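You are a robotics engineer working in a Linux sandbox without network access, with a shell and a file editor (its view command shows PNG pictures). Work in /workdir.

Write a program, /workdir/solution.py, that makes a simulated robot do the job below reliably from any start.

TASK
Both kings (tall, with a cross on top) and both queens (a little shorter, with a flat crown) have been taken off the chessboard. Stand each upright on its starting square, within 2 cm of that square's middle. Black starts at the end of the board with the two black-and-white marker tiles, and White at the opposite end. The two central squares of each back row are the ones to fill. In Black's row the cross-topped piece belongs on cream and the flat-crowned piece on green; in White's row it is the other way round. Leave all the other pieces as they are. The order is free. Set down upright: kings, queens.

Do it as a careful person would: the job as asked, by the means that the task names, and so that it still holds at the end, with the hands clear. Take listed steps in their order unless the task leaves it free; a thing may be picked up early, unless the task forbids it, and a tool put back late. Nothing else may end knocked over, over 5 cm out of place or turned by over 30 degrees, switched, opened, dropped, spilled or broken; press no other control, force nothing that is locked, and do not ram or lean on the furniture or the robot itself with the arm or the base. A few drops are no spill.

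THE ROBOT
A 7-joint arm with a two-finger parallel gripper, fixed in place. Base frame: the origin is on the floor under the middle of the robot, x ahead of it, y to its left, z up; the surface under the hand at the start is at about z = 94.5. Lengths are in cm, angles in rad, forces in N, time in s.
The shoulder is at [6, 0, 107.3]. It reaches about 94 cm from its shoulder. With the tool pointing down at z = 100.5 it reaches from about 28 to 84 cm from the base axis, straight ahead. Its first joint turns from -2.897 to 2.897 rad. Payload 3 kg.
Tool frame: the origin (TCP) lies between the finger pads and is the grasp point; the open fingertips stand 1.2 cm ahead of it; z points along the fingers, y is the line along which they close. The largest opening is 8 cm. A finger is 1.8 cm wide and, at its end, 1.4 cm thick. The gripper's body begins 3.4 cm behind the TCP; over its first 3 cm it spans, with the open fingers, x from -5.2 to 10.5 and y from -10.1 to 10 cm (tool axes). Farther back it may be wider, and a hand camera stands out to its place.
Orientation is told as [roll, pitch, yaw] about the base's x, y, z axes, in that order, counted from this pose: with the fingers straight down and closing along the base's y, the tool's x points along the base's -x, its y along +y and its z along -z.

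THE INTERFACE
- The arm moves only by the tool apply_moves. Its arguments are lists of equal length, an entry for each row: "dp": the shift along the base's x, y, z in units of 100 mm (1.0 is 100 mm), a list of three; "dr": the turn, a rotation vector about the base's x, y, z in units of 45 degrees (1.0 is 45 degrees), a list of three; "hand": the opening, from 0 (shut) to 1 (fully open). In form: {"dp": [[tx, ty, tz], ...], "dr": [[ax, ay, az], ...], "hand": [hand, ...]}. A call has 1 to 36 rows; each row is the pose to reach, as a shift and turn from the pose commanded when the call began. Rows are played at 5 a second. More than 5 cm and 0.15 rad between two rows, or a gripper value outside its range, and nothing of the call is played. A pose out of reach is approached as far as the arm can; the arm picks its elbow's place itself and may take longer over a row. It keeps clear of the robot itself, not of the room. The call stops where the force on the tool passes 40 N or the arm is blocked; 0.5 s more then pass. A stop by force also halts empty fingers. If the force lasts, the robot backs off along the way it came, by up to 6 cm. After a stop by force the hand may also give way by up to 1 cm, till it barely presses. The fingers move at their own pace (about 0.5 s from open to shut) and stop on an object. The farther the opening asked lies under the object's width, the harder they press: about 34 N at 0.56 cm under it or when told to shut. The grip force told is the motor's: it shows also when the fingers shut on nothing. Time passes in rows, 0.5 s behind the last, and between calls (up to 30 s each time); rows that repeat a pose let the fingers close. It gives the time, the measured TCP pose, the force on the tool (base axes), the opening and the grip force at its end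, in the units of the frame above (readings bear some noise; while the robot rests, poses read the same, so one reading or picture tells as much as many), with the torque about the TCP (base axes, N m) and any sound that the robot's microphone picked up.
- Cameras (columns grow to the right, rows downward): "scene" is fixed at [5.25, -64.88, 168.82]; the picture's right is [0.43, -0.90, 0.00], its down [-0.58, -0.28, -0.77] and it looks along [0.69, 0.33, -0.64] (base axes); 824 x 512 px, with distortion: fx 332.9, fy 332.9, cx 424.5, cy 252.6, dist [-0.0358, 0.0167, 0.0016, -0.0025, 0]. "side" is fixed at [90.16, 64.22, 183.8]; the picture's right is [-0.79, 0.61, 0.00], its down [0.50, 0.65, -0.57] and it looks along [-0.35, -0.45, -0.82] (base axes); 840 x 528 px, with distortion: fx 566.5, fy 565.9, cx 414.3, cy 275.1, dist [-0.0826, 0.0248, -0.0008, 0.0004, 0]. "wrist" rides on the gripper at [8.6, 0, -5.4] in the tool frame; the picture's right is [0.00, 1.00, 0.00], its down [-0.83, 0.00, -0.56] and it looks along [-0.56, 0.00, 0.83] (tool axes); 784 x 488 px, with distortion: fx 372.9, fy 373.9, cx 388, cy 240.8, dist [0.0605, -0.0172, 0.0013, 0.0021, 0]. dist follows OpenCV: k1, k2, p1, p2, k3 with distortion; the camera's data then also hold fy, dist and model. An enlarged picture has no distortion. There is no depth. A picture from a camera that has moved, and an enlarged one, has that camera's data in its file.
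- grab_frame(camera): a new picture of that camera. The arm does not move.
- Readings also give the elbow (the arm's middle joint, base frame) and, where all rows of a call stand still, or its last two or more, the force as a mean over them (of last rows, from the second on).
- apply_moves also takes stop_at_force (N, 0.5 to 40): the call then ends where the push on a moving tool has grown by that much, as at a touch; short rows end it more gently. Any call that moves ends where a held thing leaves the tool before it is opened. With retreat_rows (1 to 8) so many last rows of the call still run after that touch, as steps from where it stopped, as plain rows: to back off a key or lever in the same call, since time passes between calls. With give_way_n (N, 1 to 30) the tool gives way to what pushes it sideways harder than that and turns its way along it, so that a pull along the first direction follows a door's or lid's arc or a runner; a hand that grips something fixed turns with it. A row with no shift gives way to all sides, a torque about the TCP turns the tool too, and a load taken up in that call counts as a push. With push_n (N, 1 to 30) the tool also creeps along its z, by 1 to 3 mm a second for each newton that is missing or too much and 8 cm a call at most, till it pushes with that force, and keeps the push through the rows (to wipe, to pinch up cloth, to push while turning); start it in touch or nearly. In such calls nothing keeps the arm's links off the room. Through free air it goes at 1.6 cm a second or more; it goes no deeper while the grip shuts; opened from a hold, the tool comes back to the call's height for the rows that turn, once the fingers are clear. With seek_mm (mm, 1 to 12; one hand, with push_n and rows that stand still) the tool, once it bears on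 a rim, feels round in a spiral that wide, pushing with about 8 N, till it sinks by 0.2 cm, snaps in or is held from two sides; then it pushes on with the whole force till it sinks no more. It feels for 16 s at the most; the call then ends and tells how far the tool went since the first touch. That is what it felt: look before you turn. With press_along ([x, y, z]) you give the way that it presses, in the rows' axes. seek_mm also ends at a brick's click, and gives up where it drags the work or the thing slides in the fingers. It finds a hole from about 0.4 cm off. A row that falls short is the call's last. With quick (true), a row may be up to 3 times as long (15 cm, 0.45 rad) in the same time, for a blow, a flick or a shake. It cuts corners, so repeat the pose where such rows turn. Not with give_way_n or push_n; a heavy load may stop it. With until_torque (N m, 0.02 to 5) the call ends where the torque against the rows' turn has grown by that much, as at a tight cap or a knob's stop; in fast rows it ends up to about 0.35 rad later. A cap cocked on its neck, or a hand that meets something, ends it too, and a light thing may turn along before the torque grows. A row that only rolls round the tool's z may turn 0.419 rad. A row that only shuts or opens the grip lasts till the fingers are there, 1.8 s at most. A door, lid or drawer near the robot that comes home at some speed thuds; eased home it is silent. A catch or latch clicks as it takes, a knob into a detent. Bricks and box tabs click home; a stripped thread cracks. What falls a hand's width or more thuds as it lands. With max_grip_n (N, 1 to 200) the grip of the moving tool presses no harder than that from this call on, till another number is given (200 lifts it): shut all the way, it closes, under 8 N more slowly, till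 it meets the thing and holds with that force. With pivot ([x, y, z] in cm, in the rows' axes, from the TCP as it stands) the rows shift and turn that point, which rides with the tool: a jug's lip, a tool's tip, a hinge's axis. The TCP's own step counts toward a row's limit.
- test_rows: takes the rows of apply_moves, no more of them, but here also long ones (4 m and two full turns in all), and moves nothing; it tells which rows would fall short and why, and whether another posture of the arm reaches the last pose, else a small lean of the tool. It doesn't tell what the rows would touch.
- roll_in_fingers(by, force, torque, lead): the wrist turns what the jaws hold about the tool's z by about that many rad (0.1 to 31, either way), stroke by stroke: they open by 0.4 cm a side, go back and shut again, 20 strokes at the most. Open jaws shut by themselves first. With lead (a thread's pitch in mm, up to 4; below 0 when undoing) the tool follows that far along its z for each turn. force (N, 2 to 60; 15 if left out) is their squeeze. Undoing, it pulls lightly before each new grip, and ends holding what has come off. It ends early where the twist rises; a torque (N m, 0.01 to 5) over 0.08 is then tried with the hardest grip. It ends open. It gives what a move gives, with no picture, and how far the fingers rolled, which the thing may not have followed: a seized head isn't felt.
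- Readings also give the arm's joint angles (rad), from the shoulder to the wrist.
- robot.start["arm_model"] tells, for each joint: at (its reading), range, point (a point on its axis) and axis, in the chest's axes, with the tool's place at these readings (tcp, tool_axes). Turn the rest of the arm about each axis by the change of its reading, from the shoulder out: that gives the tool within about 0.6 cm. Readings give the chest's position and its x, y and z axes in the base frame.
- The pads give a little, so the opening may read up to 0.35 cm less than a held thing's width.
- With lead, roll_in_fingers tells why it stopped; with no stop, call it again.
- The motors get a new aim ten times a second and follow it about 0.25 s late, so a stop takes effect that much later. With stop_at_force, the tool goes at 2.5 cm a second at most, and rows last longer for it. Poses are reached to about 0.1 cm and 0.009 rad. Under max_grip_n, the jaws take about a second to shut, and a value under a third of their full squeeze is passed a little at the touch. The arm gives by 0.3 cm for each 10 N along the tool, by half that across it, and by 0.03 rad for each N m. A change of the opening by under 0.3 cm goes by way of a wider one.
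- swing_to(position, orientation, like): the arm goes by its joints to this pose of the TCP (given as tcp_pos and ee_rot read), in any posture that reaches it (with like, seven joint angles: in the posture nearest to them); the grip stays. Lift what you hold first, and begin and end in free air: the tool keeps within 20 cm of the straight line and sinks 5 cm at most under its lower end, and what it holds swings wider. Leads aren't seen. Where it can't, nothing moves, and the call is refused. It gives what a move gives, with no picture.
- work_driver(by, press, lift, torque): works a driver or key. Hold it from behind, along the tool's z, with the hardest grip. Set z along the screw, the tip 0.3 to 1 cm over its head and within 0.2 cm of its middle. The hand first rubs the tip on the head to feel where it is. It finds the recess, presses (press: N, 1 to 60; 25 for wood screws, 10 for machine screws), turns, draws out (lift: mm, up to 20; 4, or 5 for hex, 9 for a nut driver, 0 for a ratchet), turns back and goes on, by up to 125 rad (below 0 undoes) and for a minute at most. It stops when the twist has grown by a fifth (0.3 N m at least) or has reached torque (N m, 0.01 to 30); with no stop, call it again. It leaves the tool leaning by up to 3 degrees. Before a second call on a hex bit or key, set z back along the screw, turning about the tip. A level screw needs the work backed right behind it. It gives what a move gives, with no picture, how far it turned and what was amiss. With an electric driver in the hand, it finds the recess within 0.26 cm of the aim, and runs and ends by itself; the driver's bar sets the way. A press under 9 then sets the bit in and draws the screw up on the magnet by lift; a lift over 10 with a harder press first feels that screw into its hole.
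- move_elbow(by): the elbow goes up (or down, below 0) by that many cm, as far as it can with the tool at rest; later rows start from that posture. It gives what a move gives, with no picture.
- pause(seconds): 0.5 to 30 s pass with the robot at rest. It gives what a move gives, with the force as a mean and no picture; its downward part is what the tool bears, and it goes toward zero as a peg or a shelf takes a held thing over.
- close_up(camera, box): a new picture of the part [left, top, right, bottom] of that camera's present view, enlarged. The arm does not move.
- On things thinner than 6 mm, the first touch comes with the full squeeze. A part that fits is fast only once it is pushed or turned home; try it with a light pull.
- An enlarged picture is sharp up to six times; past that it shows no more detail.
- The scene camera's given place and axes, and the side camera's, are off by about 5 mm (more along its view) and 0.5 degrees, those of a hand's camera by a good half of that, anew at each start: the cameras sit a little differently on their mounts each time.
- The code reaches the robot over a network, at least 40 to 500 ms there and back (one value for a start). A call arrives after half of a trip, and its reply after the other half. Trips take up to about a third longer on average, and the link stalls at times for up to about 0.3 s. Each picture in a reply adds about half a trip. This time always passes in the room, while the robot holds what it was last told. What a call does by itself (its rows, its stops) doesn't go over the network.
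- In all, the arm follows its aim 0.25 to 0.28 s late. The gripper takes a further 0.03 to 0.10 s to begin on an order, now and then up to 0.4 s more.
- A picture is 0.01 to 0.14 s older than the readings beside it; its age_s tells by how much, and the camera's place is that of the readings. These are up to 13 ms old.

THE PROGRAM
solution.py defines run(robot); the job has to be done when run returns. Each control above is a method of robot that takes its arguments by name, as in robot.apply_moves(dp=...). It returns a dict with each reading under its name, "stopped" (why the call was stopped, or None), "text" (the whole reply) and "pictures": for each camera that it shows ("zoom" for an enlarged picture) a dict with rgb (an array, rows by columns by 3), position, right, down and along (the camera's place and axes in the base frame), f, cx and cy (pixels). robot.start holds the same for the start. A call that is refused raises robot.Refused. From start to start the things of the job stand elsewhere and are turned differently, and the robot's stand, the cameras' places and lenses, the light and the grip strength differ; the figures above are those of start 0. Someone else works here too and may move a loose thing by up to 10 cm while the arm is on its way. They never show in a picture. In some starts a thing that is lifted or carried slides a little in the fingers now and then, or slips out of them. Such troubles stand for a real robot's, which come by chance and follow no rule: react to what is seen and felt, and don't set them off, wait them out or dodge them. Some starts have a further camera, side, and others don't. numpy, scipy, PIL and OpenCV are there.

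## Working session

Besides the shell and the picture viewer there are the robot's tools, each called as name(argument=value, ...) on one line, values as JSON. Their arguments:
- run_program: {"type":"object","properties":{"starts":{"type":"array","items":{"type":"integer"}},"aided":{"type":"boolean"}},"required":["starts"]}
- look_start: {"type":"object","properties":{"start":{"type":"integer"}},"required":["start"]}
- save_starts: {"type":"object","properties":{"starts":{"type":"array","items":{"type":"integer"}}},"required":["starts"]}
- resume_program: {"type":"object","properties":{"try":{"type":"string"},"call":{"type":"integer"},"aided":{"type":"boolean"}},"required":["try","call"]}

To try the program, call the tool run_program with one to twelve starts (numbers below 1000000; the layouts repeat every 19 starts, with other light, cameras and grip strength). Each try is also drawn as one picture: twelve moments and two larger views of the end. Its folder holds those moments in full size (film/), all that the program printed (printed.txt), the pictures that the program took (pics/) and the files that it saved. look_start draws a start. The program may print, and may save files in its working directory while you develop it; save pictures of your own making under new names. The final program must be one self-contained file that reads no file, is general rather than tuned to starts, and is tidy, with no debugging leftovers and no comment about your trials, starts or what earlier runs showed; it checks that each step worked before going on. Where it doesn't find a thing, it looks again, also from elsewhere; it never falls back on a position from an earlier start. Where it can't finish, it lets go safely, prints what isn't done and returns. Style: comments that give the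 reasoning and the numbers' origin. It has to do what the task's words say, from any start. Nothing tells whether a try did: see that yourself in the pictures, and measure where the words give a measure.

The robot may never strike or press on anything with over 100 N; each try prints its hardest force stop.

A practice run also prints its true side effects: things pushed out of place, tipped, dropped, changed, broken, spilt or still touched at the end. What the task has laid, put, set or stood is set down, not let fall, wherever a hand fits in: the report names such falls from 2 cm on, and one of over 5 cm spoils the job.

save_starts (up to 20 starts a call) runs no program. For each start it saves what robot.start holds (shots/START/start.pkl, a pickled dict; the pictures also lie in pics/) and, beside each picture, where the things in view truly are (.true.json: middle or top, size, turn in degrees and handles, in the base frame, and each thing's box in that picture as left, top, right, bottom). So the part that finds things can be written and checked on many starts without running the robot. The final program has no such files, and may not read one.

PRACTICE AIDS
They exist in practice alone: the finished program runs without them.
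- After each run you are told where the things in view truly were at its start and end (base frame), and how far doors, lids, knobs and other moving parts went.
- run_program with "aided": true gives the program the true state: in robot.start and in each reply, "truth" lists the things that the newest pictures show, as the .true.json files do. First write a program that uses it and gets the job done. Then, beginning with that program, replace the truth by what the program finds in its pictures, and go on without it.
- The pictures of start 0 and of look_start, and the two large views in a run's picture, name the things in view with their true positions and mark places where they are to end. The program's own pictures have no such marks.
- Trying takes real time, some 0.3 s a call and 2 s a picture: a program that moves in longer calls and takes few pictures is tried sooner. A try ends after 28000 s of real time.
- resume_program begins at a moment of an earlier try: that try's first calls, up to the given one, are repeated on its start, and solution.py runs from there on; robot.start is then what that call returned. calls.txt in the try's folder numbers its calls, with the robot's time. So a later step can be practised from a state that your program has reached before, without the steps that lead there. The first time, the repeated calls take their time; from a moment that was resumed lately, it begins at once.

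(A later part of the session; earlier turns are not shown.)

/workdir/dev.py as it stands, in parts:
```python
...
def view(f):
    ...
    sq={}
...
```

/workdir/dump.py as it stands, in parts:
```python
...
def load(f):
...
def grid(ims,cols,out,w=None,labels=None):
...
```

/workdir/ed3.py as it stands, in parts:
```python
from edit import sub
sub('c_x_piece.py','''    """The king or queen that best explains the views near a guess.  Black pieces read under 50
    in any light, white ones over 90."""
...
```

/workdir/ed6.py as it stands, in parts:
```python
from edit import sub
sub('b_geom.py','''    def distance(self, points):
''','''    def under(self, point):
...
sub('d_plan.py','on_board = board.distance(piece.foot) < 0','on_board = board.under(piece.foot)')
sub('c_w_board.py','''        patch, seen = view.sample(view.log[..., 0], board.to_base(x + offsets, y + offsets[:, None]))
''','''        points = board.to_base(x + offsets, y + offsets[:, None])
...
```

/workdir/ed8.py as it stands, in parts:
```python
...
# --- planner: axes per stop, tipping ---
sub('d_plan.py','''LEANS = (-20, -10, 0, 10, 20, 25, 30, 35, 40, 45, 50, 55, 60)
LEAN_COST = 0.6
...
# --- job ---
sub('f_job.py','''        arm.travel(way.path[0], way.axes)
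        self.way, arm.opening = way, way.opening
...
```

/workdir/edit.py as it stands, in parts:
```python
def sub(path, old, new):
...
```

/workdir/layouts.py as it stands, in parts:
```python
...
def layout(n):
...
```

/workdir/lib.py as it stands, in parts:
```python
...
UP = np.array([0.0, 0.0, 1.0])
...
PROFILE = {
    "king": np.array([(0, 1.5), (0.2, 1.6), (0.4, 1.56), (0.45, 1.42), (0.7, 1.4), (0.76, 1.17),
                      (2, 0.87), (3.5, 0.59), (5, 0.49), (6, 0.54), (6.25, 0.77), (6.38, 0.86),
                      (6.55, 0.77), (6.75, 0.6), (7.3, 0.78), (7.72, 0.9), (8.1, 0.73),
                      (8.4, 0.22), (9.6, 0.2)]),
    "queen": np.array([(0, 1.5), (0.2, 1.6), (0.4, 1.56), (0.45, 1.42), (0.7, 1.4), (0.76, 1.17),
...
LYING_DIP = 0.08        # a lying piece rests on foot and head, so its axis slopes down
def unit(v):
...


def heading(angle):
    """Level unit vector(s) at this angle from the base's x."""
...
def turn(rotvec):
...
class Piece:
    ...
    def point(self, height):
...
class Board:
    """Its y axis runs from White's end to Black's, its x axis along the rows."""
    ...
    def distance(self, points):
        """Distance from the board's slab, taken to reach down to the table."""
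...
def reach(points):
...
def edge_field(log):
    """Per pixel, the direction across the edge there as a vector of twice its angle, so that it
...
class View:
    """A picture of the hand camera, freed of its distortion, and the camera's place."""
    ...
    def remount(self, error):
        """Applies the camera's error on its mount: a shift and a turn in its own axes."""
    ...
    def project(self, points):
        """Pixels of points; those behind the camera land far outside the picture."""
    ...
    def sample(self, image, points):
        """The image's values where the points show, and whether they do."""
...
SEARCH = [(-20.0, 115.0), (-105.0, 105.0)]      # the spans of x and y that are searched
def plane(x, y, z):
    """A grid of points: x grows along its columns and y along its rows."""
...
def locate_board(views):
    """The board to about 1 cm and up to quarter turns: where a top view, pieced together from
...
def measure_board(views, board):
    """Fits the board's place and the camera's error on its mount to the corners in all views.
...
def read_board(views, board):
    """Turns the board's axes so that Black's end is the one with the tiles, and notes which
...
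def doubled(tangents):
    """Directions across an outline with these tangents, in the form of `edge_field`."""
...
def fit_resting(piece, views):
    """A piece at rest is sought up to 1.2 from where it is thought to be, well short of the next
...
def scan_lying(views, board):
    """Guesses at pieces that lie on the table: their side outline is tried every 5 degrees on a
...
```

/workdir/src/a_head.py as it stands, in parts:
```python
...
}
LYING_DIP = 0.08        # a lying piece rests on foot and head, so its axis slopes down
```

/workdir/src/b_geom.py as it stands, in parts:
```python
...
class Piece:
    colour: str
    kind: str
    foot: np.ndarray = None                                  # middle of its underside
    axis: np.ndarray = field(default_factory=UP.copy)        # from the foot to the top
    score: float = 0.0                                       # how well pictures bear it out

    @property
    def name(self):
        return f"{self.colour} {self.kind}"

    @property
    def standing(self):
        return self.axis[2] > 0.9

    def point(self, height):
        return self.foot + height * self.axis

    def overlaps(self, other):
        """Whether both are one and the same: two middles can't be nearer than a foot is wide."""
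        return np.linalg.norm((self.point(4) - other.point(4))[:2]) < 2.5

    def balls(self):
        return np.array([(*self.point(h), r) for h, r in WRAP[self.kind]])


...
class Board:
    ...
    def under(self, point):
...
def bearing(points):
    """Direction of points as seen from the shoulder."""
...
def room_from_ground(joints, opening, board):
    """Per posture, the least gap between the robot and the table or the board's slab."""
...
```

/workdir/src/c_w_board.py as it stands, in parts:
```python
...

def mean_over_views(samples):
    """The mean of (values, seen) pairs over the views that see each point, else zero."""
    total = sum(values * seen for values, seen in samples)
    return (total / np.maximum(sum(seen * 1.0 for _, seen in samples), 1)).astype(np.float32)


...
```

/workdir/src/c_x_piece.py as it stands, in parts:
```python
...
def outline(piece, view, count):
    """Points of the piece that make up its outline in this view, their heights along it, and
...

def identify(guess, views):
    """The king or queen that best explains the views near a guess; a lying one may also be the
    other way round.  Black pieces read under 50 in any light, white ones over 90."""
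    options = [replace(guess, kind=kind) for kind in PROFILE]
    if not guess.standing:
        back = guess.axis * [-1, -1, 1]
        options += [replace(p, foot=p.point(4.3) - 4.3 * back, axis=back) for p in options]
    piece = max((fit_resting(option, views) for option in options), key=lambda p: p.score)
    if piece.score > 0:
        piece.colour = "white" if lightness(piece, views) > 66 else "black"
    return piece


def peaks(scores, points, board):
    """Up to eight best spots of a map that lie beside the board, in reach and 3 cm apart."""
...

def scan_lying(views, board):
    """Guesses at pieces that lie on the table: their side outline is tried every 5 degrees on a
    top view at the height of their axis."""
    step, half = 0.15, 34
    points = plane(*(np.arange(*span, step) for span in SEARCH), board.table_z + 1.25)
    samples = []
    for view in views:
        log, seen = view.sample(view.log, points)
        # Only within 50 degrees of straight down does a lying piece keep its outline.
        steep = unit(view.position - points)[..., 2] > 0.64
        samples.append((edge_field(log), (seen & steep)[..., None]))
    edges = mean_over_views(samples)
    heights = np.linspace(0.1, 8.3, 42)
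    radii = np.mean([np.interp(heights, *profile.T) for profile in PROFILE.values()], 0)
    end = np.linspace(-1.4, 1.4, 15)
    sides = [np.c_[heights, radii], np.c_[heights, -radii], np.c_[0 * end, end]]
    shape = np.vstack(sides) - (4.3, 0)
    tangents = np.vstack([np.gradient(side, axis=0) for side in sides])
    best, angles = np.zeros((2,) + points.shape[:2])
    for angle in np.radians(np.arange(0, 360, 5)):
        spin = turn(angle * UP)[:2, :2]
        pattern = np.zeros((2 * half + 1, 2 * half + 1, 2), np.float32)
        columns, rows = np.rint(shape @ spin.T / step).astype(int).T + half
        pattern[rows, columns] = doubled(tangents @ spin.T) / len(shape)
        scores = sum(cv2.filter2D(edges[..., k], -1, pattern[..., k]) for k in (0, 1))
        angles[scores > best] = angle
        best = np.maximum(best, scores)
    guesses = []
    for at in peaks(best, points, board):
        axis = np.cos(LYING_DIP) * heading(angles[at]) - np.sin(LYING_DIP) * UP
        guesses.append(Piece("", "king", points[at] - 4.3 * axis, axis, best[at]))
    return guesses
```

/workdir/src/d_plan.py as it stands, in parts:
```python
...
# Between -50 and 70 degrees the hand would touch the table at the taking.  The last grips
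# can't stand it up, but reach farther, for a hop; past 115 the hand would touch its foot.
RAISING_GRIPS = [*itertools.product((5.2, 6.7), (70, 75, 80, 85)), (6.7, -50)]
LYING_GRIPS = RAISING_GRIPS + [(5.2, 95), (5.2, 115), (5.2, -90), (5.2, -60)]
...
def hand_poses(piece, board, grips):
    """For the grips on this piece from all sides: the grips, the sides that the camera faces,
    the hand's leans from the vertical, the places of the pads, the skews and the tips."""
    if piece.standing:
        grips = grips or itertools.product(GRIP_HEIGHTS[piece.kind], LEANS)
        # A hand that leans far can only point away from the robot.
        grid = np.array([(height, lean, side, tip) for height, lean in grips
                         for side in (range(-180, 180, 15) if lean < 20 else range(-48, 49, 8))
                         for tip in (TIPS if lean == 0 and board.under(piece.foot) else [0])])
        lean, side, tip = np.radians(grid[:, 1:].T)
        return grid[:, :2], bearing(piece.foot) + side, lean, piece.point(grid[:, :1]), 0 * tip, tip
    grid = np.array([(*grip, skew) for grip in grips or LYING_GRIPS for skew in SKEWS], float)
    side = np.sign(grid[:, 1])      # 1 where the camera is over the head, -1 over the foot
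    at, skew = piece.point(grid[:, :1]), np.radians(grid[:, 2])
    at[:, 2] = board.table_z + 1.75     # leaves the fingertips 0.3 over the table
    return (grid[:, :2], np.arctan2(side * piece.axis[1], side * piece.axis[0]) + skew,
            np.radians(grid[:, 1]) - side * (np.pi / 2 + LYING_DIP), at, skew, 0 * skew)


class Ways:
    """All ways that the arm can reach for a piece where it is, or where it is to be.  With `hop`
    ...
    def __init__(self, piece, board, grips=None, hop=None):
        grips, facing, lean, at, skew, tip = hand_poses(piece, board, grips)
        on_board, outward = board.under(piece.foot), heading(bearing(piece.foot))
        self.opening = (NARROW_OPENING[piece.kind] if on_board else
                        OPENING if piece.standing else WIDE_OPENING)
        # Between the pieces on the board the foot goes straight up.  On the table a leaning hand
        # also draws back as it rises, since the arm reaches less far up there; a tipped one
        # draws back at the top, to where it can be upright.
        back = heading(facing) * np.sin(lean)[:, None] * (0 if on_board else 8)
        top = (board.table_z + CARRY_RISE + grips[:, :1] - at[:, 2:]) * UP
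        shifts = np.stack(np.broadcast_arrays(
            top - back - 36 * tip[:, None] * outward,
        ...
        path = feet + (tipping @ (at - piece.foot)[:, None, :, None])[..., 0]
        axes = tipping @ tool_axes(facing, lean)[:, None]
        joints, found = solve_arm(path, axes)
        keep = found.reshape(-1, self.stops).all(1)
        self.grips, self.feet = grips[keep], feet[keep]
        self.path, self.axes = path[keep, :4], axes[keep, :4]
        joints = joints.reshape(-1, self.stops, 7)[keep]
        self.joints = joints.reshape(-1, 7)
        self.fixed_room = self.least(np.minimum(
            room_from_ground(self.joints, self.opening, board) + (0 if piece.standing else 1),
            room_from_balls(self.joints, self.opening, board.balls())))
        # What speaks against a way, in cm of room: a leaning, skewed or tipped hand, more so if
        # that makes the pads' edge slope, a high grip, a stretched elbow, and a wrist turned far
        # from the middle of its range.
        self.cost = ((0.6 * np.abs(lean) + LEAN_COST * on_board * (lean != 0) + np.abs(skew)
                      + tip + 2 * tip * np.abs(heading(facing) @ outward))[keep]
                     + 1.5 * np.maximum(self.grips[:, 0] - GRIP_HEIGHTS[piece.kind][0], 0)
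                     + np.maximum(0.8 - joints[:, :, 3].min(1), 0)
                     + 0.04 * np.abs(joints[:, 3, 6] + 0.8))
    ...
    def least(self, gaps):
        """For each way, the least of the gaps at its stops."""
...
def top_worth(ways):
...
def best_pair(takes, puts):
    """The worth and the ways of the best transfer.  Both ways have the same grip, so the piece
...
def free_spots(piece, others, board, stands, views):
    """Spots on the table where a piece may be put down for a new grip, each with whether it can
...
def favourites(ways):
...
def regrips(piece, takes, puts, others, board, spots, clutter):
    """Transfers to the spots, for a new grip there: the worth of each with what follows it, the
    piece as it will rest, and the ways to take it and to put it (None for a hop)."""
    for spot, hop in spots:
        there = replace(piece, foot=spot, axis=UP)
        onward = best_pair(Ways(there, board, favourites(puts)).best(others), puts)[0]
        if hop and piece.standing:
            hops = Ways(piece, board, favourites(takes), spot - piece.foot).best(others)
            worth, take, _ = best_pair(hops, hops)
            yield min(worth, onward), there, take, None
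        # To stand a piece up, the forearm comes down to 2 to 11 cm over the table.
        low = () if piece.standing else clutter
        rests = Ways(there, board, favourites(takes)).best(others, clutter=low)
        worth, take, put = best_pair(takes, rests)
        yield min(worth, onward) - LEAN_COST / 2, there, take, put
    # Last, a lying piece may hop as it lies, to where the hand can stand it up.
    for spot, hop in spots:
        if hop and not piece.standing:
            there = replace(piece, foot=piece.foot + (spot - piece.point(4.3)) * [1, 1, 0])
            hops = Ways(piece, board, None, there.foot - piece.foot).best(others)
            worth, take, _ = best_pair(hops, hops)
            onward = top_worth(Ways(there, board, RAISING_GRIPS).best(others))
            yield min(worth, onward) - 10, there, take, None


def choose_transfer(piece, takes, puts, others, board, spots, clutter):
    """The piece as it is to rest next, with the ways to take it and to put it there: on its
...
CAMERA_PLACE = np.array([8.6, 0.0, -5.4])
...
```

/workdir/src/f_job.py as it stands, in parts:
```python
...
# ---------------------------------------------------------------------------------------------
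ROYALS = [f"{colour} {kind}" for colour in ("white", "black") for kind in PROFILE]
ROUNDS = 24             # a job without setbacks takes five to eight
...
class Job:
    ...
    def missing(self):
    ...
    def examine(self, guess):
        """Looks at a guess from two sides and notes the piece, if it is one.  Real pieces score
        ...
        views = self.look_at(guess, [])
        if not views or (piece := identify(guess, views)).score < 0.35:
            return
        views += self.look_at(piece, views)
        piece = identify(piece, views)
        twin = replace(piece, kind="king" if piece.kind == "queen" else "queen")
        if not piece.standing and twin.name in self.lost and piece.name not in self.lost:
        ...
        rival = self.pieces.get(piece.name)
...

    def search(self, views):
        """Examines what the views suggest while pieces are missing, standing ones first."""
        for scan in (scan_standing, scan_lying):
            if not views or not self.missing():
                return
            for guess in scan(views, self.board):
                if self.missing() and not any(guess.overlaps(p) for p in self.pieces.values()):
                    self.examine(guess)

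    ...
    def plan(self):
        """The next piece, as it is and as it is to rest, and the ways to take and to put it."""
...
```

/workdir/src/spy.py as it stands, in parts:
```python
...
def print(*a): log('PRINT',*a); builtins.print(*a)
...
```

```bash
cd /workdir && grep -A7 "PLAN black queen 68" runs/039_start11/log.txt | cut -c1-200; cat > t22.py <<'EOF'
from dev import *
for run in sys.argv[1:]:
  for f in sorted(glob.glob(run+'/s*_hover.pkl')):
    d=load(f); R=[t for t in d['truth'] if t['name'] in('chess king','chess queen')]
    t=min(R,key=lambda t:np.linalg.norm(t['centre']-d['position']))
    print(f,t['name'],'tilt',t['tilt'],(t['centre']-d['position'])@d['axes'],'hand tilt',np.degrees(np.arccos(-d['axes'][2,2])).round(1),d['width'])
EOF
python3 t22.py runs/039_start11 runs/039_start4 runs/039_start15
```

```text
PLAN black queen 68.1 -> [69.4, 47.7, 98.1] 79.3 [6.8, 0.0] [1.6, 1.0] 1.5s #108 t=212.0
  taken w 1.42 [true queen d=[-0.1, 0.0, 0.0] tilt 0] #113 t=223.3
  carried 7.8s off [-0.02, 0.06, -0.06] dq [-0.28, 0.04, 0.51, -0.0, -0.3, 0.02, 0.12]
  release at [0.0, -0.1, -0.0] w 1.4 F [0.7, -0.6, 0.9] [true queen d=[0.3, 0.4, 0.2] tilt 11] dq [-0.25, 0.03, 0.46, 0.02, -0.36, 0.01, 0.13] q4 0.935
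  put [true queen d=[0.2, 0.3, -0.2] tilt 0] #121 t=249.9
  confirm s39 x1 black queen [69.6, 48.0, 98.1]  s=0.86 [true queen d=[0.0, 0.0, 0.0] tilt 0]
  confirm s40 x1 white king [83.9, -2.6, 94.5]  s=0.87 [true king d=[-0.1, 0.0, -0.0] tilt 0]
PLAN white king 77.9 HOP [78.0, -2.4, 94.5] 72.0 [6.7, -10.0] [1.5, 1.5] 1.3s #125 t=256.6
runs/039_start11/s024_hover.pkl chess queen tilt 0 [ 0.12 -0.02  2.44] hand tilt 0.1 1.36
runs/039_start11/s030_hover.pkl chess king tilt 3 [-0.76  0.07  1.64] hand tilt 24.8 1.65
runs/039_start11/s038_hover.pkl chess queen tilt 7 [-0.   -0.31  2.22] hand tilt 0.1 1.4
runs/039_start11/s044_hover.pkl chess king tilt 0 [-0.05  0.04  1.76] hand tilt 0.0 1.66
runs/039_start4/s024_hover.pkl chess queen tilt 0 [0.06 0.03 2.42] hand tilt 0.1 1.42
runs/039_start4/s030_hover.pkl chess king tilt 5 [ 0.02 -0.18  1.87] hand tilt 0.1 1.63
runs/039_start4/s038_hover.pkl chess king tilt 0 [ 0.05 -0.    1.79] hand tilt 0.1 1.65
runs/039_start4/s044_hover.pkl chess queen tilt 6 [ 0.06 -0.29  2.24] hand tilt 0.2 1.37
runs/039_start15/s024_hover.pkl chess king tilt 0 [ 0.08 -0.    1.77] hand tilt 0.2 1.65
runs/039_start15/s030_hover.pkl chess queen tilt 0 [0.06 0.01 2.45] hand tilt 0.1 1.4
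runs/039_start15/s035_hover.pkl chess queen tilt 1 [-1.43 -0.04  1.93] hand tilt 35.2 1.47
runs/039_start15/s039_hover.pkl chess queen tilt 1 [0.03 0.04 2.44] hand tilt 0.0 1.39
runs/039_start15/s043_hover.pkl chess king tilt 0 [0.06 0.06 1.84] hand tilt 0.2 1.65
```

```bash
cd /workdir && cat runs/037_start1902/pics/190_wrist.json | tr -d ' \n' | cut -c1-500; echo; sed -n '156,215p' runs/037_start1902/calls.txt | awk '{printf "%s:%s ",$1,substr($4,1,1)}'; cat > fallen.py <<'EOF'
from layouts import *
def png_view(f,width=4.0):
    j=json.load(open(f[:-4]+'.json')); j['rgb']=cv2.imread(f)[...,::-1]
    R=np.array([j[k] for k in('right','down','along')]).T
    M=np.array([[0,1,0],[-0.83,0,-0.56],[-0.56,0,0.83]]).T; M/=np.linalg.norm(M,axis=0)
    axes=R@M.T; pos=np.array(j['position'])-axes@CAMERA_PLACE
    v=View(j,types.SimpleNamespace(position=pos,axes=axes,width=width)); v.name=f; v.n=int(os.path.basename(f)[:3]); return v
def pics(run,a,b,width=4.0): return [png_view(f,width) for f in sorted(glob.glob(run+'/pics/*_wrist.png')) if a<=int(os.path.basename(f)[:3])<=b]
def setup(run,n):
    V=pics(run,1,46,8.0); b=locate_board(V); b,m=measure_board(V,b); return read_board(V,b),m
if __name__=='__main__':
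    out={}
    for run,n in(('runs/037_start1902',2),('runs/037_start1905',5)):
        b,m=setup(run,n); print(b.middle,b.yaw,m); out[n]=(vars(b),m)
    pickle.dump(out,open('fallen.pkl','wb'))
EOF
python3 fallen.py
```

```text
{"position":[37.76,26.85,125.69],"right":[-0.6475,0.762,0.0012],"down":[0.5642,0.4782,0.6731],"along":[0.5123,0.4365,-0.7396],"f":372.9,"cx":388.0,"cy":240.8,"fy":373.9,"dist":[0.0605,-0.0172,0.0013,0.0021,0],"model":"radial","age_s":0.036}

156:s 157:a 158:s 159:g 160:s 161:g 162:s 163:g 164:s 165:g 166:s 167:g 168:s 169:g 170:s 171:g 172:s 173:s 174:g 175:s 176:s 177:g 178:s 179:g 180:s 181:s 182:g 183:s 184:s 185:g 186:s 187:g 188:s 189:g 190:s 191:s 192:g 193:s 194:g 195:s 196:s 197:g 198:s 199:g 200:s 201:s 202:g 203:s 204:g 205:s 206:s 207:g 208:s 209:s 210:g 211:s 212:g 213:s 214:g 215:s [47.67 29.   98.06] 0.017289440235160786 [-0.26 -0.1   0.23 -0.   -0.   -0.  ]
[ 70.55 -22.4   98.12] 5.515053905155893 [-0.02 -0.22 -0.4   0.   -0.    0.  ]
```

```bash
cd /workdir && cat > t23.py <<'EOF'
from fallen import *
D=pickle.load(open('fallen.pkl','rb'))
for run,n,c,a in(('runs/037_start1902',2,[80.4,16.5,96.9],178),('runs/037_start1905',5,[57.2,-38.2,97.3],170)):
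    tiles=[]
    for v in pics(run,a,a+135):
        v.remount(D[n][1]); p=v.project(np.array([c]))[0]; d=np.linalg.norm(v.position-c)
        if 40<p[0]<744 and 40<p[1]<448 and d<48:
            h=int(8*373/d); im=cv2.getRectSubPix(rgb(v.log),(2*h,2*h),tuple(map(float,p))); im=cv2.resize(im,(200,200),interpolation=cv2.INTER_CUBIC)
            im=np.clip(255*(im/255.)**0.6,0,255).astype(np.uint8).copy()
            cv2.putText(im,f'{v.n} {d:.0f} {np.degrees(np.arcsin((v.position-c)[2]/d)):.0f}',(3,14),0,0.5,(255,255,0),1); tiles.append(im)
    print(run,len(tiles)); tiles=(tiles+[0*tiles[0]]*12)[:12]
    cv2.imwrite(f'/tmp/f{n}.png',np.vstack([np.hstack(tiles[i:i+6]) for i in (0,6)])[...,::-1])
cv2.imwrite('tmp.png',np.vstack([cv2.imread('/tmp/f2.png'),cv2.imread('/tmp/f5.png')]))
EOF
python3 t23.py
```

```text
runs/037_start1902 9
runs/037_start1905 8
```

View /workdir/tmp.png

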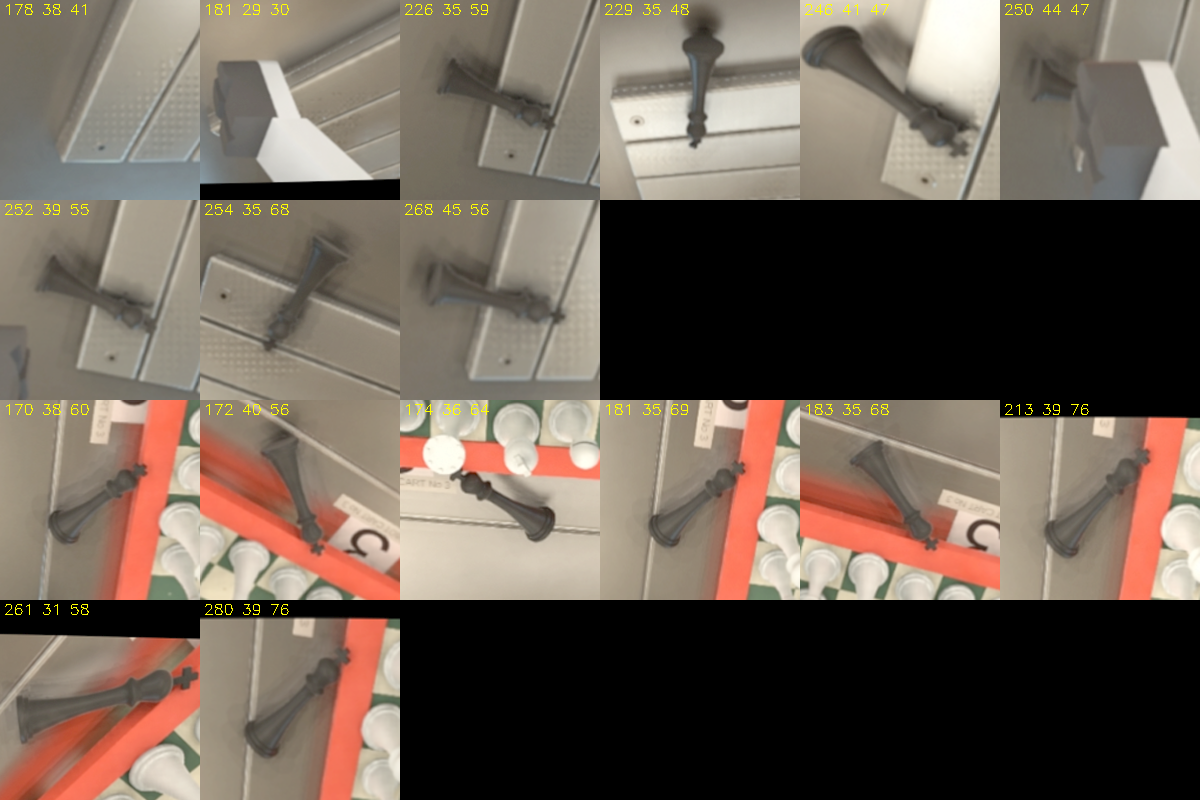

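```bash
cd /workdir && cat > t24.py <<'EOF'
from fallen import *
D=pickle.load(open('fallen.pkl','rb'))
def fallen(kind,middle,angle,lifts,tz):
    slope=(lifts[1]-lifts[0])/8-LYING_DIP
    axis=np.sqrt(1-slope**2)*heading(angle)+slope*UP
    foot=middle-4.3*axis; foot[2]=tz+1.6*np.sqrt(1-slope**2)+lifts[0]
    return Piece('',kind,foot,axis)
L=np.arange(0,4.9,0.8)
RESTS=[(a,b) for a in L for b in L if min(a,b)<1.7]
for run,n,c,loc,ex in(('runs/037_start1902',2,[80.4,16.5,96.9],(190,223),(226,229)),('runs/037_start1905',5,[57.2,-38.2,97.3],(163,174),(181,183))):
    b=Board(**D[n][0]); V=pics(run,*loc); E=pics(run,*ex)
    for v in V+E: v.remount(D[n][1])
    for scan in (scan_standing,scan_lying):
      for g in scan(V,b): print(scan.__name__,g.point(4.3),g.axis,round(g.score,2), '<<<' if np.linalg.norm((g.point(4.3)-c)[:2])<4 else '')
    if n==2: V=pics(run,237,272); [v.remount(D[n][1]) for v in V]
    G=[g for g in scan_lying(V,b) if np.linalg.norm((g.point(4.3)-c)[:2])<4]
    for g in G[:1]:
        print('guess',g.point(4.3),g.axis,g.score)
        for views in (E[:1],E):
            t=time.time(); R=[(fit_resting(fallen(k,g.point(4.3),np.arctan2(g.axis[1],g.axis[0])+d,r,b.table_z),views),r) for k in PROFILE for d in (0,np.pi) for r in RESTS]
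            R.sort(key=lambda x:-x[0].score); print(len(views),len(R),time.time()-t,'flat',max(p.score for p,r in R if r==(0,0)))
            for p,r in R[:4]+[next(x for x in R if x[0].kind=='queen')]: print('  ',p.kind,np.array(r),p.point(4.85)-c,p.axis,round(p.score,2))
EOF
python3 t24.py
```

```text
scan_lying [14.35 79.95 95.71] [-0.98  0.17 -0.08] 0.69 
scan_lying [13.9  84.6  95.71] [-0.99  0.09 -0.08] 0.64 
scan_lying [10.75 80.85 95.71] [ 0.98 -0.17 -0.08] 0.61 
scan_lying [14.5  72.9  95.71] [-0.99 -0.09 -0.08] 0.6 
scan_lying [ 6.7  78.   95.71] [ 0.34 -0.94 -0.08] 0.57 
scan_lying [100.6    2.85  95.71] [-0.   -1.   -0.08] 0.54 
scan_lying [18.55 84.15 95.71] [ 0.34  0.94 -0.08] 0.54 
scan_lying [-3.8  59.55 95.71] [-0.64  0.76 -0.08] 0.53 
scan_standing [ 68.8  -54.6   98.82] [0. 0. 1.] 0.7 
scan_standing [ 96.7  -17.7   98.82] [0. 0. 1.] 0.46 
scan_standing [ 87.4  -11.7   98.82] [0. 0. 1.] 0.42 
scan_lying [ 42.55 -12.45  95.77] [ 0.42 -0.9  -0.08] 0.49 
scan_lying [ 47.65 -10.2   95.77] [-0.82  0.57 -0.08] 0.46 
scan_lying [ 57.55 -38.55  95.77] [-0.09  0.99 -0.08] 0.45 <<<
scan_lying [ 44.35 -15.3   95.77] [-0.7   0.7  -0.08] 0.44 
scan_lying [ 77.2  -64.5   95.77] [-0.76 -0.64 -0.08] 0.41 
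scan_lying [ 79.9  -60.45  95.77] [ 0.86  0.5  -0.08] 0.41 
scan_lying [ 32.05 -17.25  95.77] [ 0.42 -0.9  -0.08] 0.41 
scan_lying [ 82.9  -58.05  95.77] [-0.86 -0.5  -0.08] 0.37 
guess [ 57.55 -38.55  95.77] [-0.09  0.99 -0.08] 0.44860249757766724
1 132 10.446208238601685 flat 0.626155214044885
   king [0.  2.4] [ 0.08  0.05 -0.16] [-0.16  0.96  0.22] 0.78
   king [0.8 4. ] [-0.27  0.3   1.08] [-0.18  0.93  0.32] 0.77
   king [0.  3.2] [-0.05  0.14  0.28] [-0.18  0.93  0.32] 0.76
   king [0.8 3.2] [-0.13  0.21  0.64] [-0.16  0.96  0.22] 0.74
   queen [0. 4.] [-0.08 -0.13  0.7 ] [-0.19  0.89  0.42] 0.67
2 132 23.99131417274475 flat 0.5696770101232226
   king [0.  2.4] [ 0.06  0.06 -0.16] [-0.16  0.96  0.22] 0.77
   king [0.  3.2] [-0.03  0.04  0.28] [-0.18  0.93  0.32] 0.74
   king [0.8 2.4] [-0.01  0.03  0.19] [-0.14  0.98  0.12] 0.68
   queen [0.  1.6] [ 0.13  0.11 -0.61] [-0.15  0.98  0.12] 0.67
   queen [0.  1.6] [ 0.13  0.11 -0.61] [-0.15  0.98  0.12] 0.67
```

```bash
cd /workdir && cat > t25.py <<'EOF'
from fallen import *
D=pickle.load(open('fallen.pkl','rb'))
for run,n,c,a in(('runs/037_start1902',2,[80.4,16.5,96.9],178),('runs/037_start1905',5,[57.2,-38.2,97.3],160)):
    out=[]
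    for v in pics(run,a,a+215):
        s=v.sample(v.log,np.array([[c]],float))[1][0,0]; d=v.position-c
        out.append(f"{v.n}:{v.position[2]:.0f}"+(f"*{np.linalg.norm(d):.0f}/{np.degrees(np.arcsin(unit(d)[2])):.0f}" if s else ''))
    print(' '.join(out))
import collections
for run in sorted(glob.glob('runs/0[23]*')):
    fs=sorted(glob.glob(run+'/s*_local.pkl')+glob.glob(run+'/s*_survey.pkl'))
    if not fs: continue
    L=collections.Counter()
    for f in fs:
        for t in load(f)['truth']:
            if t['name'] in('chess king','chess queen') and t['tilt']>45: L[f[-10:-4]]+=1
    if L: print(run,dict(L))
EOF
python3 t25.py
```

```text
178:122*38/41 181:112 190:126*52/33 192:126 195:129 197:133*56/40 199:133 201:133*66/34 204:121 207:122 210:121 212:121*27/66 216:122 219:124 221:121 223:129 226:127*35/59 229:123*35/49 232:130 234:130 237:130 239:129 243:130 246:127*41/47 248:123 250:130 252:129*40/55 254:130*35/68 257:139 260:139*67/39 262:139 264:139 266:135 268:135*45/56 270:135*51/48 272:135 274:135 276:135 279:135 281:135 285:125 287:122*87/17 291:122 293:121 295:127 297:131 299:123 301:123 304:123 306:132 308:123 310:132 312:123 314:127 316:127 318:123 322:139*67/39 324:139 326:139 328:139 330:135 332:135 334:135*46/56 336:135*51/48 338:135 340:135 343:135 345:135 349:121 351:121 353:121 357:122 361:126 364:122 368:121 370:124 372:127*35/59 374:123*36/47 377:123*30/60 380:131 382:131 384:129 387:126 389:126 391:126
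161:122*32/50 163:122*34/46 165:125*34/56 168:122 170:130*38/60 172:130*39/56 174:130*36/65 178:130 181:130*34/70 183:130*35/69 185:130*50/40 188:130 190:130 192:130 194:130 196:130*50/40 198:139*56/49 201:139*62/43 203:139 205:139 207:135 209:135 211:135 213:135*38/76 216:135 218:135*56/43 220:135 222:135*111/20 225:122 227:121 229:122 231:121 234:121 236:127 238:121 241:121 243:121 246:125 249:122 252:123 254:132 256:123 258:132 261:123*31/58 265:127 267:131 270:139 272:139*62/43 274:139*56/49 276:139*61/43 278:135 280:135*38/76 283:135 285:135 287:135 289:135*56/43 291:135 293:135*54/45 304:122 306:121 308:122 310:121 312:121 315:121 317:121 319:122 321:121 323:122 325:121 327:123 330:132 333:123*31/58 336:123 338:132 340:123 342:132 345:127 347:131 351:115 362:122*33/50 364:130*38/60 366:130*39/56 368:130*36/65 371:130 375:127*41/46
runs/026_start34 {'_local': 24}
runs/028_start14 {'survey': 24}
runs/028_start15 {'survey': 24}
runs/028_start16 {'survey': 168, '_local': 30}
runs/028_start17 {'survey': 24}
runs/028_start18 {'survey': 24}
runs/028_start5 {'survey': 48, '_local': 6}
runs/029_start14 {'survey': 24, '_local': 6}
runs/029_start16 {'survey': 24, '_local': 9}
runs/029_start17 {'survey': 24}
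runs/029_start5 {'survey': 48, '_local': 6}
runs/030_start3 {'_local': 3}
```

```bash
cd /workdir && cat > t26.py <<'EOF'
from fallen import *
D=pickle.load(open('fallen.pkl','rb'))
def cases():
    for run,n,c,sets in(('runs/037_start1902',2,[80.4,16.5,96.9],[(197,201),(257,281),(322,345)]),('runs/037_start1905',5,[57.2,-38.2,97.3],[(170,174),(198,222),(270,293)])):
        for s in sets:
            V=pics(run,*s); [v.remount(D[n][1]) for v in V]; yield run[5:]+str(s),V,Board(**D[n][0]),[np.array(c)]
    for run in ('026_start34','028_start14','028_start15','028_start16','028_start5','029_start17','029_start16','030_start3'):
        fs=sorted(glob.glob(f'runs/{run}/s*.pkl')); groups=[]
        for tag,g in itertools.groupby(fs,key=lambda f:f.split('_')[-1]):
            g=list(g)
            if tag in('survey.pkl','local.pkl'):
                d=load(g[-1]); C=[np.array(t['centre']) for t in d['truth'] if t['name'] in('chess king','chess queen') and t['tilt']>45]
                if C: groups.append((g[:12],C))
        last=load(fs[-1])
        for g,C in groups[:1]+groups[1:][-1:]:
            V=[view(f) for f in g]; [v.remount(last['mount']) for v in V]; yield run+g[0][-16:-4],V,Board(**last['board']),C
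heights = np.linspace(0.1, 8.3, 42)
radii = np.mean([np.interp(heights, *profile.T) for profile in PROFILE.values()], 0)
end = np.linspace(-1.4, 1.4, 15)
sides = [np.c_[heights, radii], np.c_[heights, -radii], np.c_[0 * end, end]]
shape = np.vstack(sides) - (4.3, 0)
tangents = np.vstack([np.gradient(side, axis=0) for side in sides])
step,half=0.15,34
def patterns():
    for angle in np.radians(np.arange(0,360,5)):
        spin = turn(angle * UP)[:2, :2]
        pattern = np.zeros((2 * half + 1, 2 * half + 1, 2), np.float32)
        columns, rows = np.rint(shape @ spin.T / step).astype(int).T + half
        pattern[rows, columns] = doubled(tangents @ spin.T) / len(shape)
        yield pattern
P=list(patterns())
def score(edges):
    best=np.zeros(edges.shape[:2],np.float32)
    for p in P: best=np.maximum(best,sum(cv2.filter2D(edges[..., k], -1, p[..., k]) for k in (0, 1)))
    return best
def rank(S,points,board,C):
    S=S*(board.distance(points)>0)*(reach(points)<100); out={}
    S=S[::1,::1].copy(); yy,xx=np.ogrid[:S.shape[0],:S.shape[1]]
    for k in range(40):
        at=np.unravel_index(S.argmax(),S.shape)
        for i,c in enumerate(C):
            if np.linalg.norm((points[at]-c)[:2])<1.8 and i not in out: out[i]=f"{k}({S[at]:.2f})"
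        cv2.circle(S,(int(at[1]),int(at[0])),20,0,-1)
    return ' '.join(out.get(i,'--') for i in range(len(C)))
if __name__=='__main__':
  for name,V,b,C in cases():
    res={}
    for z in (1.25,2.5):
        points=plane(*(np.arange(*span, step) for span in SEARCH), b.table_z+z); tot=0;cnt=0
        for v in V:
            log,seen=v.sample(v.log,points); ok=(seen&(unit(v.position-points)[...,2]>0.6))[...,None]
            tot=tot+edge_field(log)*ok; cnt=cnt+ok.astype(np.float32)
        res[z]=[score((tot/d).astype(np.float32)) for d in (np.maximum(cnt,1),cnt+0.5)]
    print(name,len(V),'|',' | '.join(rank(S,points,b,C) for S in (res[1.25][0],res[1.25][1],res[2.5][1],np.maximum(res[1.25][1],res[2.5][1]))),flush=True)
EOF
timeout 570 python3 t26.py
```

```text
037_start1902(197, 201) 3 | -- | -- | 0(0.44) | 39(0.30)
037_start1902(257, 281) 12 | 34(0.47) | 13(0.41) | 1(0.47) | 1(0.47)
037_start1902(322, 345) 12 | 6(0.48) | 0(0.42) | 0(0.48) | 0(0.48)
037_start1905(170, 174) 3 | 3(0.47) | 0(0.40) | 0(0.50) | 0(0.50)
037_start1905(198, 222) 12 | -- | -- | 39(0.35) | --
037_start1905(270, 293) 12 | -- | -- | 9(0.44) | 9(0.44)
026_start344/s039_local 3 | 0(0.68) | 0(0.59) | 0(0.50) | 0(0.59)
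026_start344/s282_local 3 | 0(0.77) | 0(0.66) | 0(0.46) | 0(0.66)
028_start14/s000_survey 12 | 2(0.64) 0(0.68) | 0(0.56) 1(0.55) | 1(0.44) 0(0.51) | 0(0.56) 1(0.55)
028_start15/s000_survey 12 | 7(0.59) 0(0.69) | 2(0.53) 0(0.62) | 3(0.50) 0(0.55) | 2(0.53) 0(0.62)
028_start16/s000_survey 12 | 2(0.59) 0(0.70) | 1(0.53) 0(0.64) | 1(0.49) 0(0.54) | 1(0.53) 0(0.64)
028_start166/s320_local 3 | -- | -- | -- | --
028_start5/s000_survey 12 | 0(0.68) 2(0.66) | 1(0.54) 0(0.57) | 0(0.53) 1(0.51) | 1(0.54) 0(0.57)
028_start55/s076_local 3 | 1(0.59) 0(0.69) | 1(0.50) 0(0.59) | 0(0.50) 1(0.46) | 1(0.50) 0(0.59)
029_start17/s000_survey 12 | 0(0.73) 1(0.68) | 1(0.59) 0(0.62) | 0(0.55) 1(0.53) | 1(0.59) 0(0.62)
029_start16/s000_survey 12 | 2(0.62) 0(0.68) | 1(0.55) 0(0.62) | 1(0.48) 0(0.52) | 1(0.55) 0(0.62)
029_start166/s062_local 3 | 0(0.75) | 0(0.64) | 0(0.53) | 0(0.64)
030_start33/s086_local 3 | 1(0.62) | 0(0.52) | 0(0.52) | 0(0.52)
```

```bash
cd /workdir && cat > ed10.py <<'EOF'
from edit import sub
sub('b_geom.py' if 'LYING_DIP =' in open('src/b_geom.py').read() else 'a_head.py','''LYING_DIP = 0.08        # a lying piece rests on foot and head, so its axis slopes down
''','''# How far a fallen piece's foot and head may be off the table: both ends can be on the plate
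# beside the board, and one can be on the board's frame.
RESTS = [lifts for lifts in itertools.product((0, 0.8, 1.6, 2.4, 3.2, 4.0), repeat=2)
         if min(lifts) in (0, 1.6)]
''')
sub('b_geom.py','''    def point(self, height):
        return self.foot + height * self.axis

''','''    @property
    def direction(self):
        return np.arctan2(self.axis[1], self.axis[0])

    def point(self, height):
        return self.foot + height * self.axis

    def laid(self, middle, direction, board, lifts=(0, 0)):
        """The piece lying with its middle over that point.  The foot is wider than the head,
        so on level ground its axis slopes down by 0.08."""
        slope = (lifts[1] - lifts[0]) / 8 - 0.08
        level = np.sqrt(1 - slope ** 2) * heading(direction)
        foot = np.r_[(middle - 4.3 * level)[:2], board.table_z + 1.6 + lifts[0]]
        return replace(self, foot=foot, axis=level + slope * UP)

''')
sub('c_x_piece.py','''def identify(guess, views):
    """The king or queen that best explains the views near a guess; a lying one may also be the
    other way round.  Black pieces read under 50 in any light, white ones over 90."""
    options = [replace(guess, kind=kind) for kind in PROFILE]
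    if not guess.standing:
        back = guess.axis * [-1, -1, 1]
        options += [replace(p, foot=p.point(4.3) - 4.3 * back, axis=back) for p in options]
    piece = max((fit_resting(option, views) for option in options), key=lambda p: p.score)
    if piece.score > 0:
''','''def identify(guess, views, board, kinds=PROFILE):
    """The king or queen that best explains the views near a guess.  A lying one may also be the
    other way round, or rest on something; each cm of height has to gain 0.02 in score for that.
    Black pieces read under 50 in any light, white ones over 90."""
    def best(options):
        fits = [fit_resting(replace(p, kind=kind), views) for p in options for kind in kinds]
        return max(fits, key=lambda p: p.score - 0.02 * p.point(4.3)[2])

    if guess.standing:
        piece = best([guess])
    else:
        piece = best(guess.laid(guess.point(4.3), guess.direction + k * np.pi, board, lifts)
                     for k in (0, 1) for lifts in ((0, 0), (0, 2.4), (2.4, 0)))
        piece = best(piece.laid(piece.point(4.3), piece.direction, board, lifts) for lifts in RESTS)
    if piece.score > 0:
''')
sub('c_x_piece.py','''def scan_lying(views, board):
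    """Guesses at pieces that lie on the table: their side outline is tried every 5 degrees on a
    top view at the height of their axis."""
    step, half = 0.15, 34
    points = plane(*(np.arange(*span, step) for span in SEARCH), board.table_z + 1.25)
''','''def scan_lying(views, board, height):
    """Guesses at lying pieces whose middle is about that high over the table: their side outline
    is tried every 5 degrees on a top view at that height."""
    step, half = 0.15, 34
    points = plane(*(np.arange(*span, step) for span in SEARCH), board.table_z + height)
''')
sub('c_x_piece.py','''        # Only within 50 degrees of straight down does a lying piece keep its outline.
        steep = unit(view.position - points)[..., 2] > 0.64
''','''        # Only within 53 degrees of straight down does a lying piece keep its outline.
        steep = unit(view.position - points)[..., 2] > 0.6
''')
sub('c_x_piece.py','''    edges = mean_over_views(samples)
''','''    edges = mean_over_views(samples, doubt=0.5)
''')
sub('c_x_piece.py','''    guesses = []
    for at in peaks(best, points, board):
        axis = np.cos(LYING_DIP) * heading(angles[at]) - np.sin(LYING_DIP) * UP
        guesses.append(Piece("", "king", points[at] - 4.3 * axis, axis, best[at]))
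    return guesses
''','''    return [Piece("", "king", score=best[at]).laid(points[at], angles[at], board)
            for at in peaks(best, points, board)]
''')
sub('c_w_board.py','''def mean_over_views(samples):
    """The mean of (values, seen) pairs over the views that see each point, else zero."""
    total = sum(values * seen for values, seen in samples)
    return (total / np.maximum(sum(seen * 1.0 for _, seen in samples), 1)).astype(np.float32)
''','''def mean_over_views(samples, doubt=1e-6):
    """The mean of (values, seen) pairs over the views that see each point, else zero.  `doubt`
    counts as so many views of zero, so that what several views show weighs more."""
    total = sum(values * seen for values, seen in samples)
    return (total / (sum(seen * 1.0 for _, seen in samples) + doubt)).astype(np.float32)
''')
# planner
sub('d_plan.py','''    at, skew = piece.point(grid[:, :1]), np.radians(grid[:, 2])
    at[:, 2] = board.table_z + 1.75     # leaves the fingertips 0.3 over the table
    return (grid[:, :2], np.arctan2(side * piece.axis[1], side * piece.axis[0]) + skew,
            np.radians(grid[:, 1]) - side * (np.pi / 2 + LYING_DIP), at, skew, 0 * skew)
''','''    at = piece.point(grid[:, :1]) + 0.65 * UP       # leaves the fingertips 0.3 over the table
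    lean, skew = np.radians(grid[:, 1:].T)
    return (grid[:, :2], piece.direction + np.pi * (side < 0) + skew,
            lean - side * np.arccos(piece.axis[2]), at, skew, 0 * skew)
''')
sub('d_plan.py','''        on_board, outward = board.under(piece.foot), heading(bearing(piece.foot))
''','''        on_board, outward = piece.standing and board.under(piece.foot), heading(bearing(piece.foot))
''')
sub('d_plan.py','''        self.fixed_room = self.least(np.minimum(
            room_from_ground(self.joints, self.opening, board) + (0 if piece.standing else 1),
''','''        # At a lying piece the fingertips have to come near the table, so less room will do.
        self.fixed_room = self.least(np.minimum(
            room_from_ground(self.joints, self.opening, board) * (1 if piece.standing else 4),
''')
sub('d_plan.py','''    # Last, a lying piece may hop as it lies, to where the hand can stand it up.
    for spot, hop in spots:
        if hop and not piece.standing:
            there = replace(piece, foot=piece.foot + (spot - piece.point(4.3)) * [1, 1, 0])
            hops = Ways(piece, board, None, there.foot - piece.foot).best(others)
            worth, take, _ = best_pair(hops, hops)
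            onward = top_worth(Ways(there, board, RAISING_GRIPS).best(others))
            yield min(worth, onward) - 10, there, take, None
''','''    # Last, a lying piece may be laid down again, where and how the hand can stand it up.
    for (spot, _), quarter in itertools.product([] if piece.standing else spots, range(4)):
        there = piece.laid(spot, bearing(spot) + quarter * np.pi / 2, board)
        worth, take, put = best_pair(takes, Ways(there, board, favourites(takes)).best(others))
        onward = top_worth(Ways(there, board, RAISING_GRIPS).best(others))
        yield min(worth, onward) - 10, there, take, put
''')
sub('d_plan.py','''# can't stand it up, but reach farther, for a hop; past 115 the hand would touch its foot.
''','''# can't stand it up, but get at it in more places; past 115 the hand would touch its foot.
''')
# job
sub('f_job.py','''(piece := identify(guess, views)).score < 0.35:''','''(piece := identify(guess, views, self.board)).score < 0.35:''')
sub('f_job.py','''        piece = identify(piece, views)
''','''        piece = identify(piece, views, self.board)
''')
sub('f_job.py','''def identify''' if 0 else '''        for scan in (scan_standing, scan_lying):
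            if not views or not self.missing():
                return
            for guess in scan(views, self.board):
''','''        for scan, *height in ((scan_standing,), (scan_lying, 1.25), (scan_lying, 2.5)):
            if not views or not self.missing():
                return
            for guess in scan(views, self.board, *height):
''')
sub('f_job.py','''        """Examines what the views suggest while pieces are missing, standing ones first."""
''','''        """Examines what the views suggest while pieces are missing: standing ones first, then
        those that lie flat, then those that rest on something."""
''')
sub('c_x_piece.py','def identify(guess, views, board, kinds=PROFILE):','def identify(guess, views, board):')
sub('c_x_piece.py','for kind in kinds]','for kind in PROFILE]')
EOF
python3 ed10.py && cat > t27.py <<'EOF'
from fallen import *
D=pickle.load(open('fallen.pkl','rb'))
for run,n,c,loc,exs in(('runs/037_start1902',2,[80.4,16.5,96.9],(257,281),[(226,229),(252,254),(372,374)]),('runs/037_start1905',5,[57.2,-38.2,97.3],(170,174),[(181,183)])):
    b=Board(**D[n][0]); V=pics(run,*loc)
    for v in V: v.remount(D[n][1])
    g=[g for g in scan_lying(V,b,2.5) if np.linalg.norm((g.point(4.3)-c)[:2])<3][0]
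    for ex in exs:
        E=pics(run,*ex); [v.remount(D[n][1]) for v in E]; p=g
        for views in (E[:1],E):
            t=time.time(); p=identify(p,views,b); print(n,ex,len(views),p.name,p.point(4.85)-c,p.axis,round(p.score,2),f'{time.time()-t:.1f}s')
    home=[Piece(c_,k) for c_ in('white','black') for k in PROFILE]; others=[replace(q,foot=b.home(q)) for q in home if q.name!='black king']
    takes=Ways(p,b).best(others); puts=Ways(replace(p,foot=b.home(p),axis=UP),b).best(others)
    for k,w in takes.items(): print('   ',np.array(k),round(w.worth,2),w.path[3],w.axes[3][:,2])
    S=pics(run,1,33,8.0); [v.remount(D[n][1]) for v in S]
    T,_,_=layout(n); stands=[np.r_[t['centre'][:2],94.5] for t in T if t['name'] in('chess king','chess queen')]
    t=time.time(); spots,cl=free_spots(p,others,b,stands,S); plan=choose_transfer(p,takes,puts,others,b,spots,cl)
    print('PLAN',len(spots),plan and (plan[0].foot,plan[0].axis,plan[1].grip,plan[1].worth,plan[2].worth),time.time()-t)
EOF
python3 t27.py
```

```text
2 (226, 229) 1 black queen [ 0.67 -0.01 -1.23] [ 0.27  0.96 -0.08] 0.57 4.1s
2 (226, 229) 2 black king [ 0.15  0.1  -0.26] [0.21 0.97 0.12] 0.59 7.4s
2 (252, 254) 1 black queen [ 0.77 -0.02 -1.23] [ 0.3   0.95 -0.08] 0.65 3.5s
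2 (252, 254) 2 black king [ 0.2   0.05 -0.26] [0.2  0.97 0.12] 0.52 7.2s
2 (372, 374) 1 black queen [ 0.68 -0.02 -1.22] [ 0.28  0.96 -0.08] 0.59 3.4s
2 (372, 374) 2 black king [ 0.19  0.11 -0.26] [0.2  0.97 0.12] 0.57 6.7s
    [  5.2 115. ] 1.22 [80.66 16.95 97.33] [ 0.11  0.52 -0.85]
    [  5.2 -90. ] 1.14 [80.66 16.95 97.33] [ 0.07  0.1  -0.99]
    [ 5.2 70. ] 0.58 [80.66 16.95 97.33] [ 0.12 -0.19 -0.97]
    [  5.2 -60. ] 0.57 [80.66 16.95 97.33] [ 0.22 -0.33 -0.92]
    [  6.7 -50. ] 0.43 [80.96 18.41 97.51] [ 0.3  -0.46 -0.84]
PLAN 10 (array([65.91, -3.24, 94.46]), array([0., 0., 1.]), (np.float64(5.2), np.float64(70.0)), np.float64(0.5761911515397558), np.float64(0.726069326399885)) 5.9625678062438965
5 (181, 183) 1 black king [ 0.07  0.05 -0.11] [-0.16  0.96  0.22] 0.78 3.5s
5 (181, 183) 2 black king [ 0.06  0.06 -0.11] [-0.16  0.96  0.22] 0.78 7.2s
    [  5.2 -90. ] 0.3 [ 57.2  -37.8   97.91] [ 0.13  0.18 -0.98]
PLAN 10 (array([ 15.01, -35.12,  96.12]), array([ 0.93,  0.36, -0.08]), (np.float64(5.2), np.float64(-90.0)), np.float64(0.30118092073217606), np.float64(1.4944338284215783)) 4.771989345550537
```

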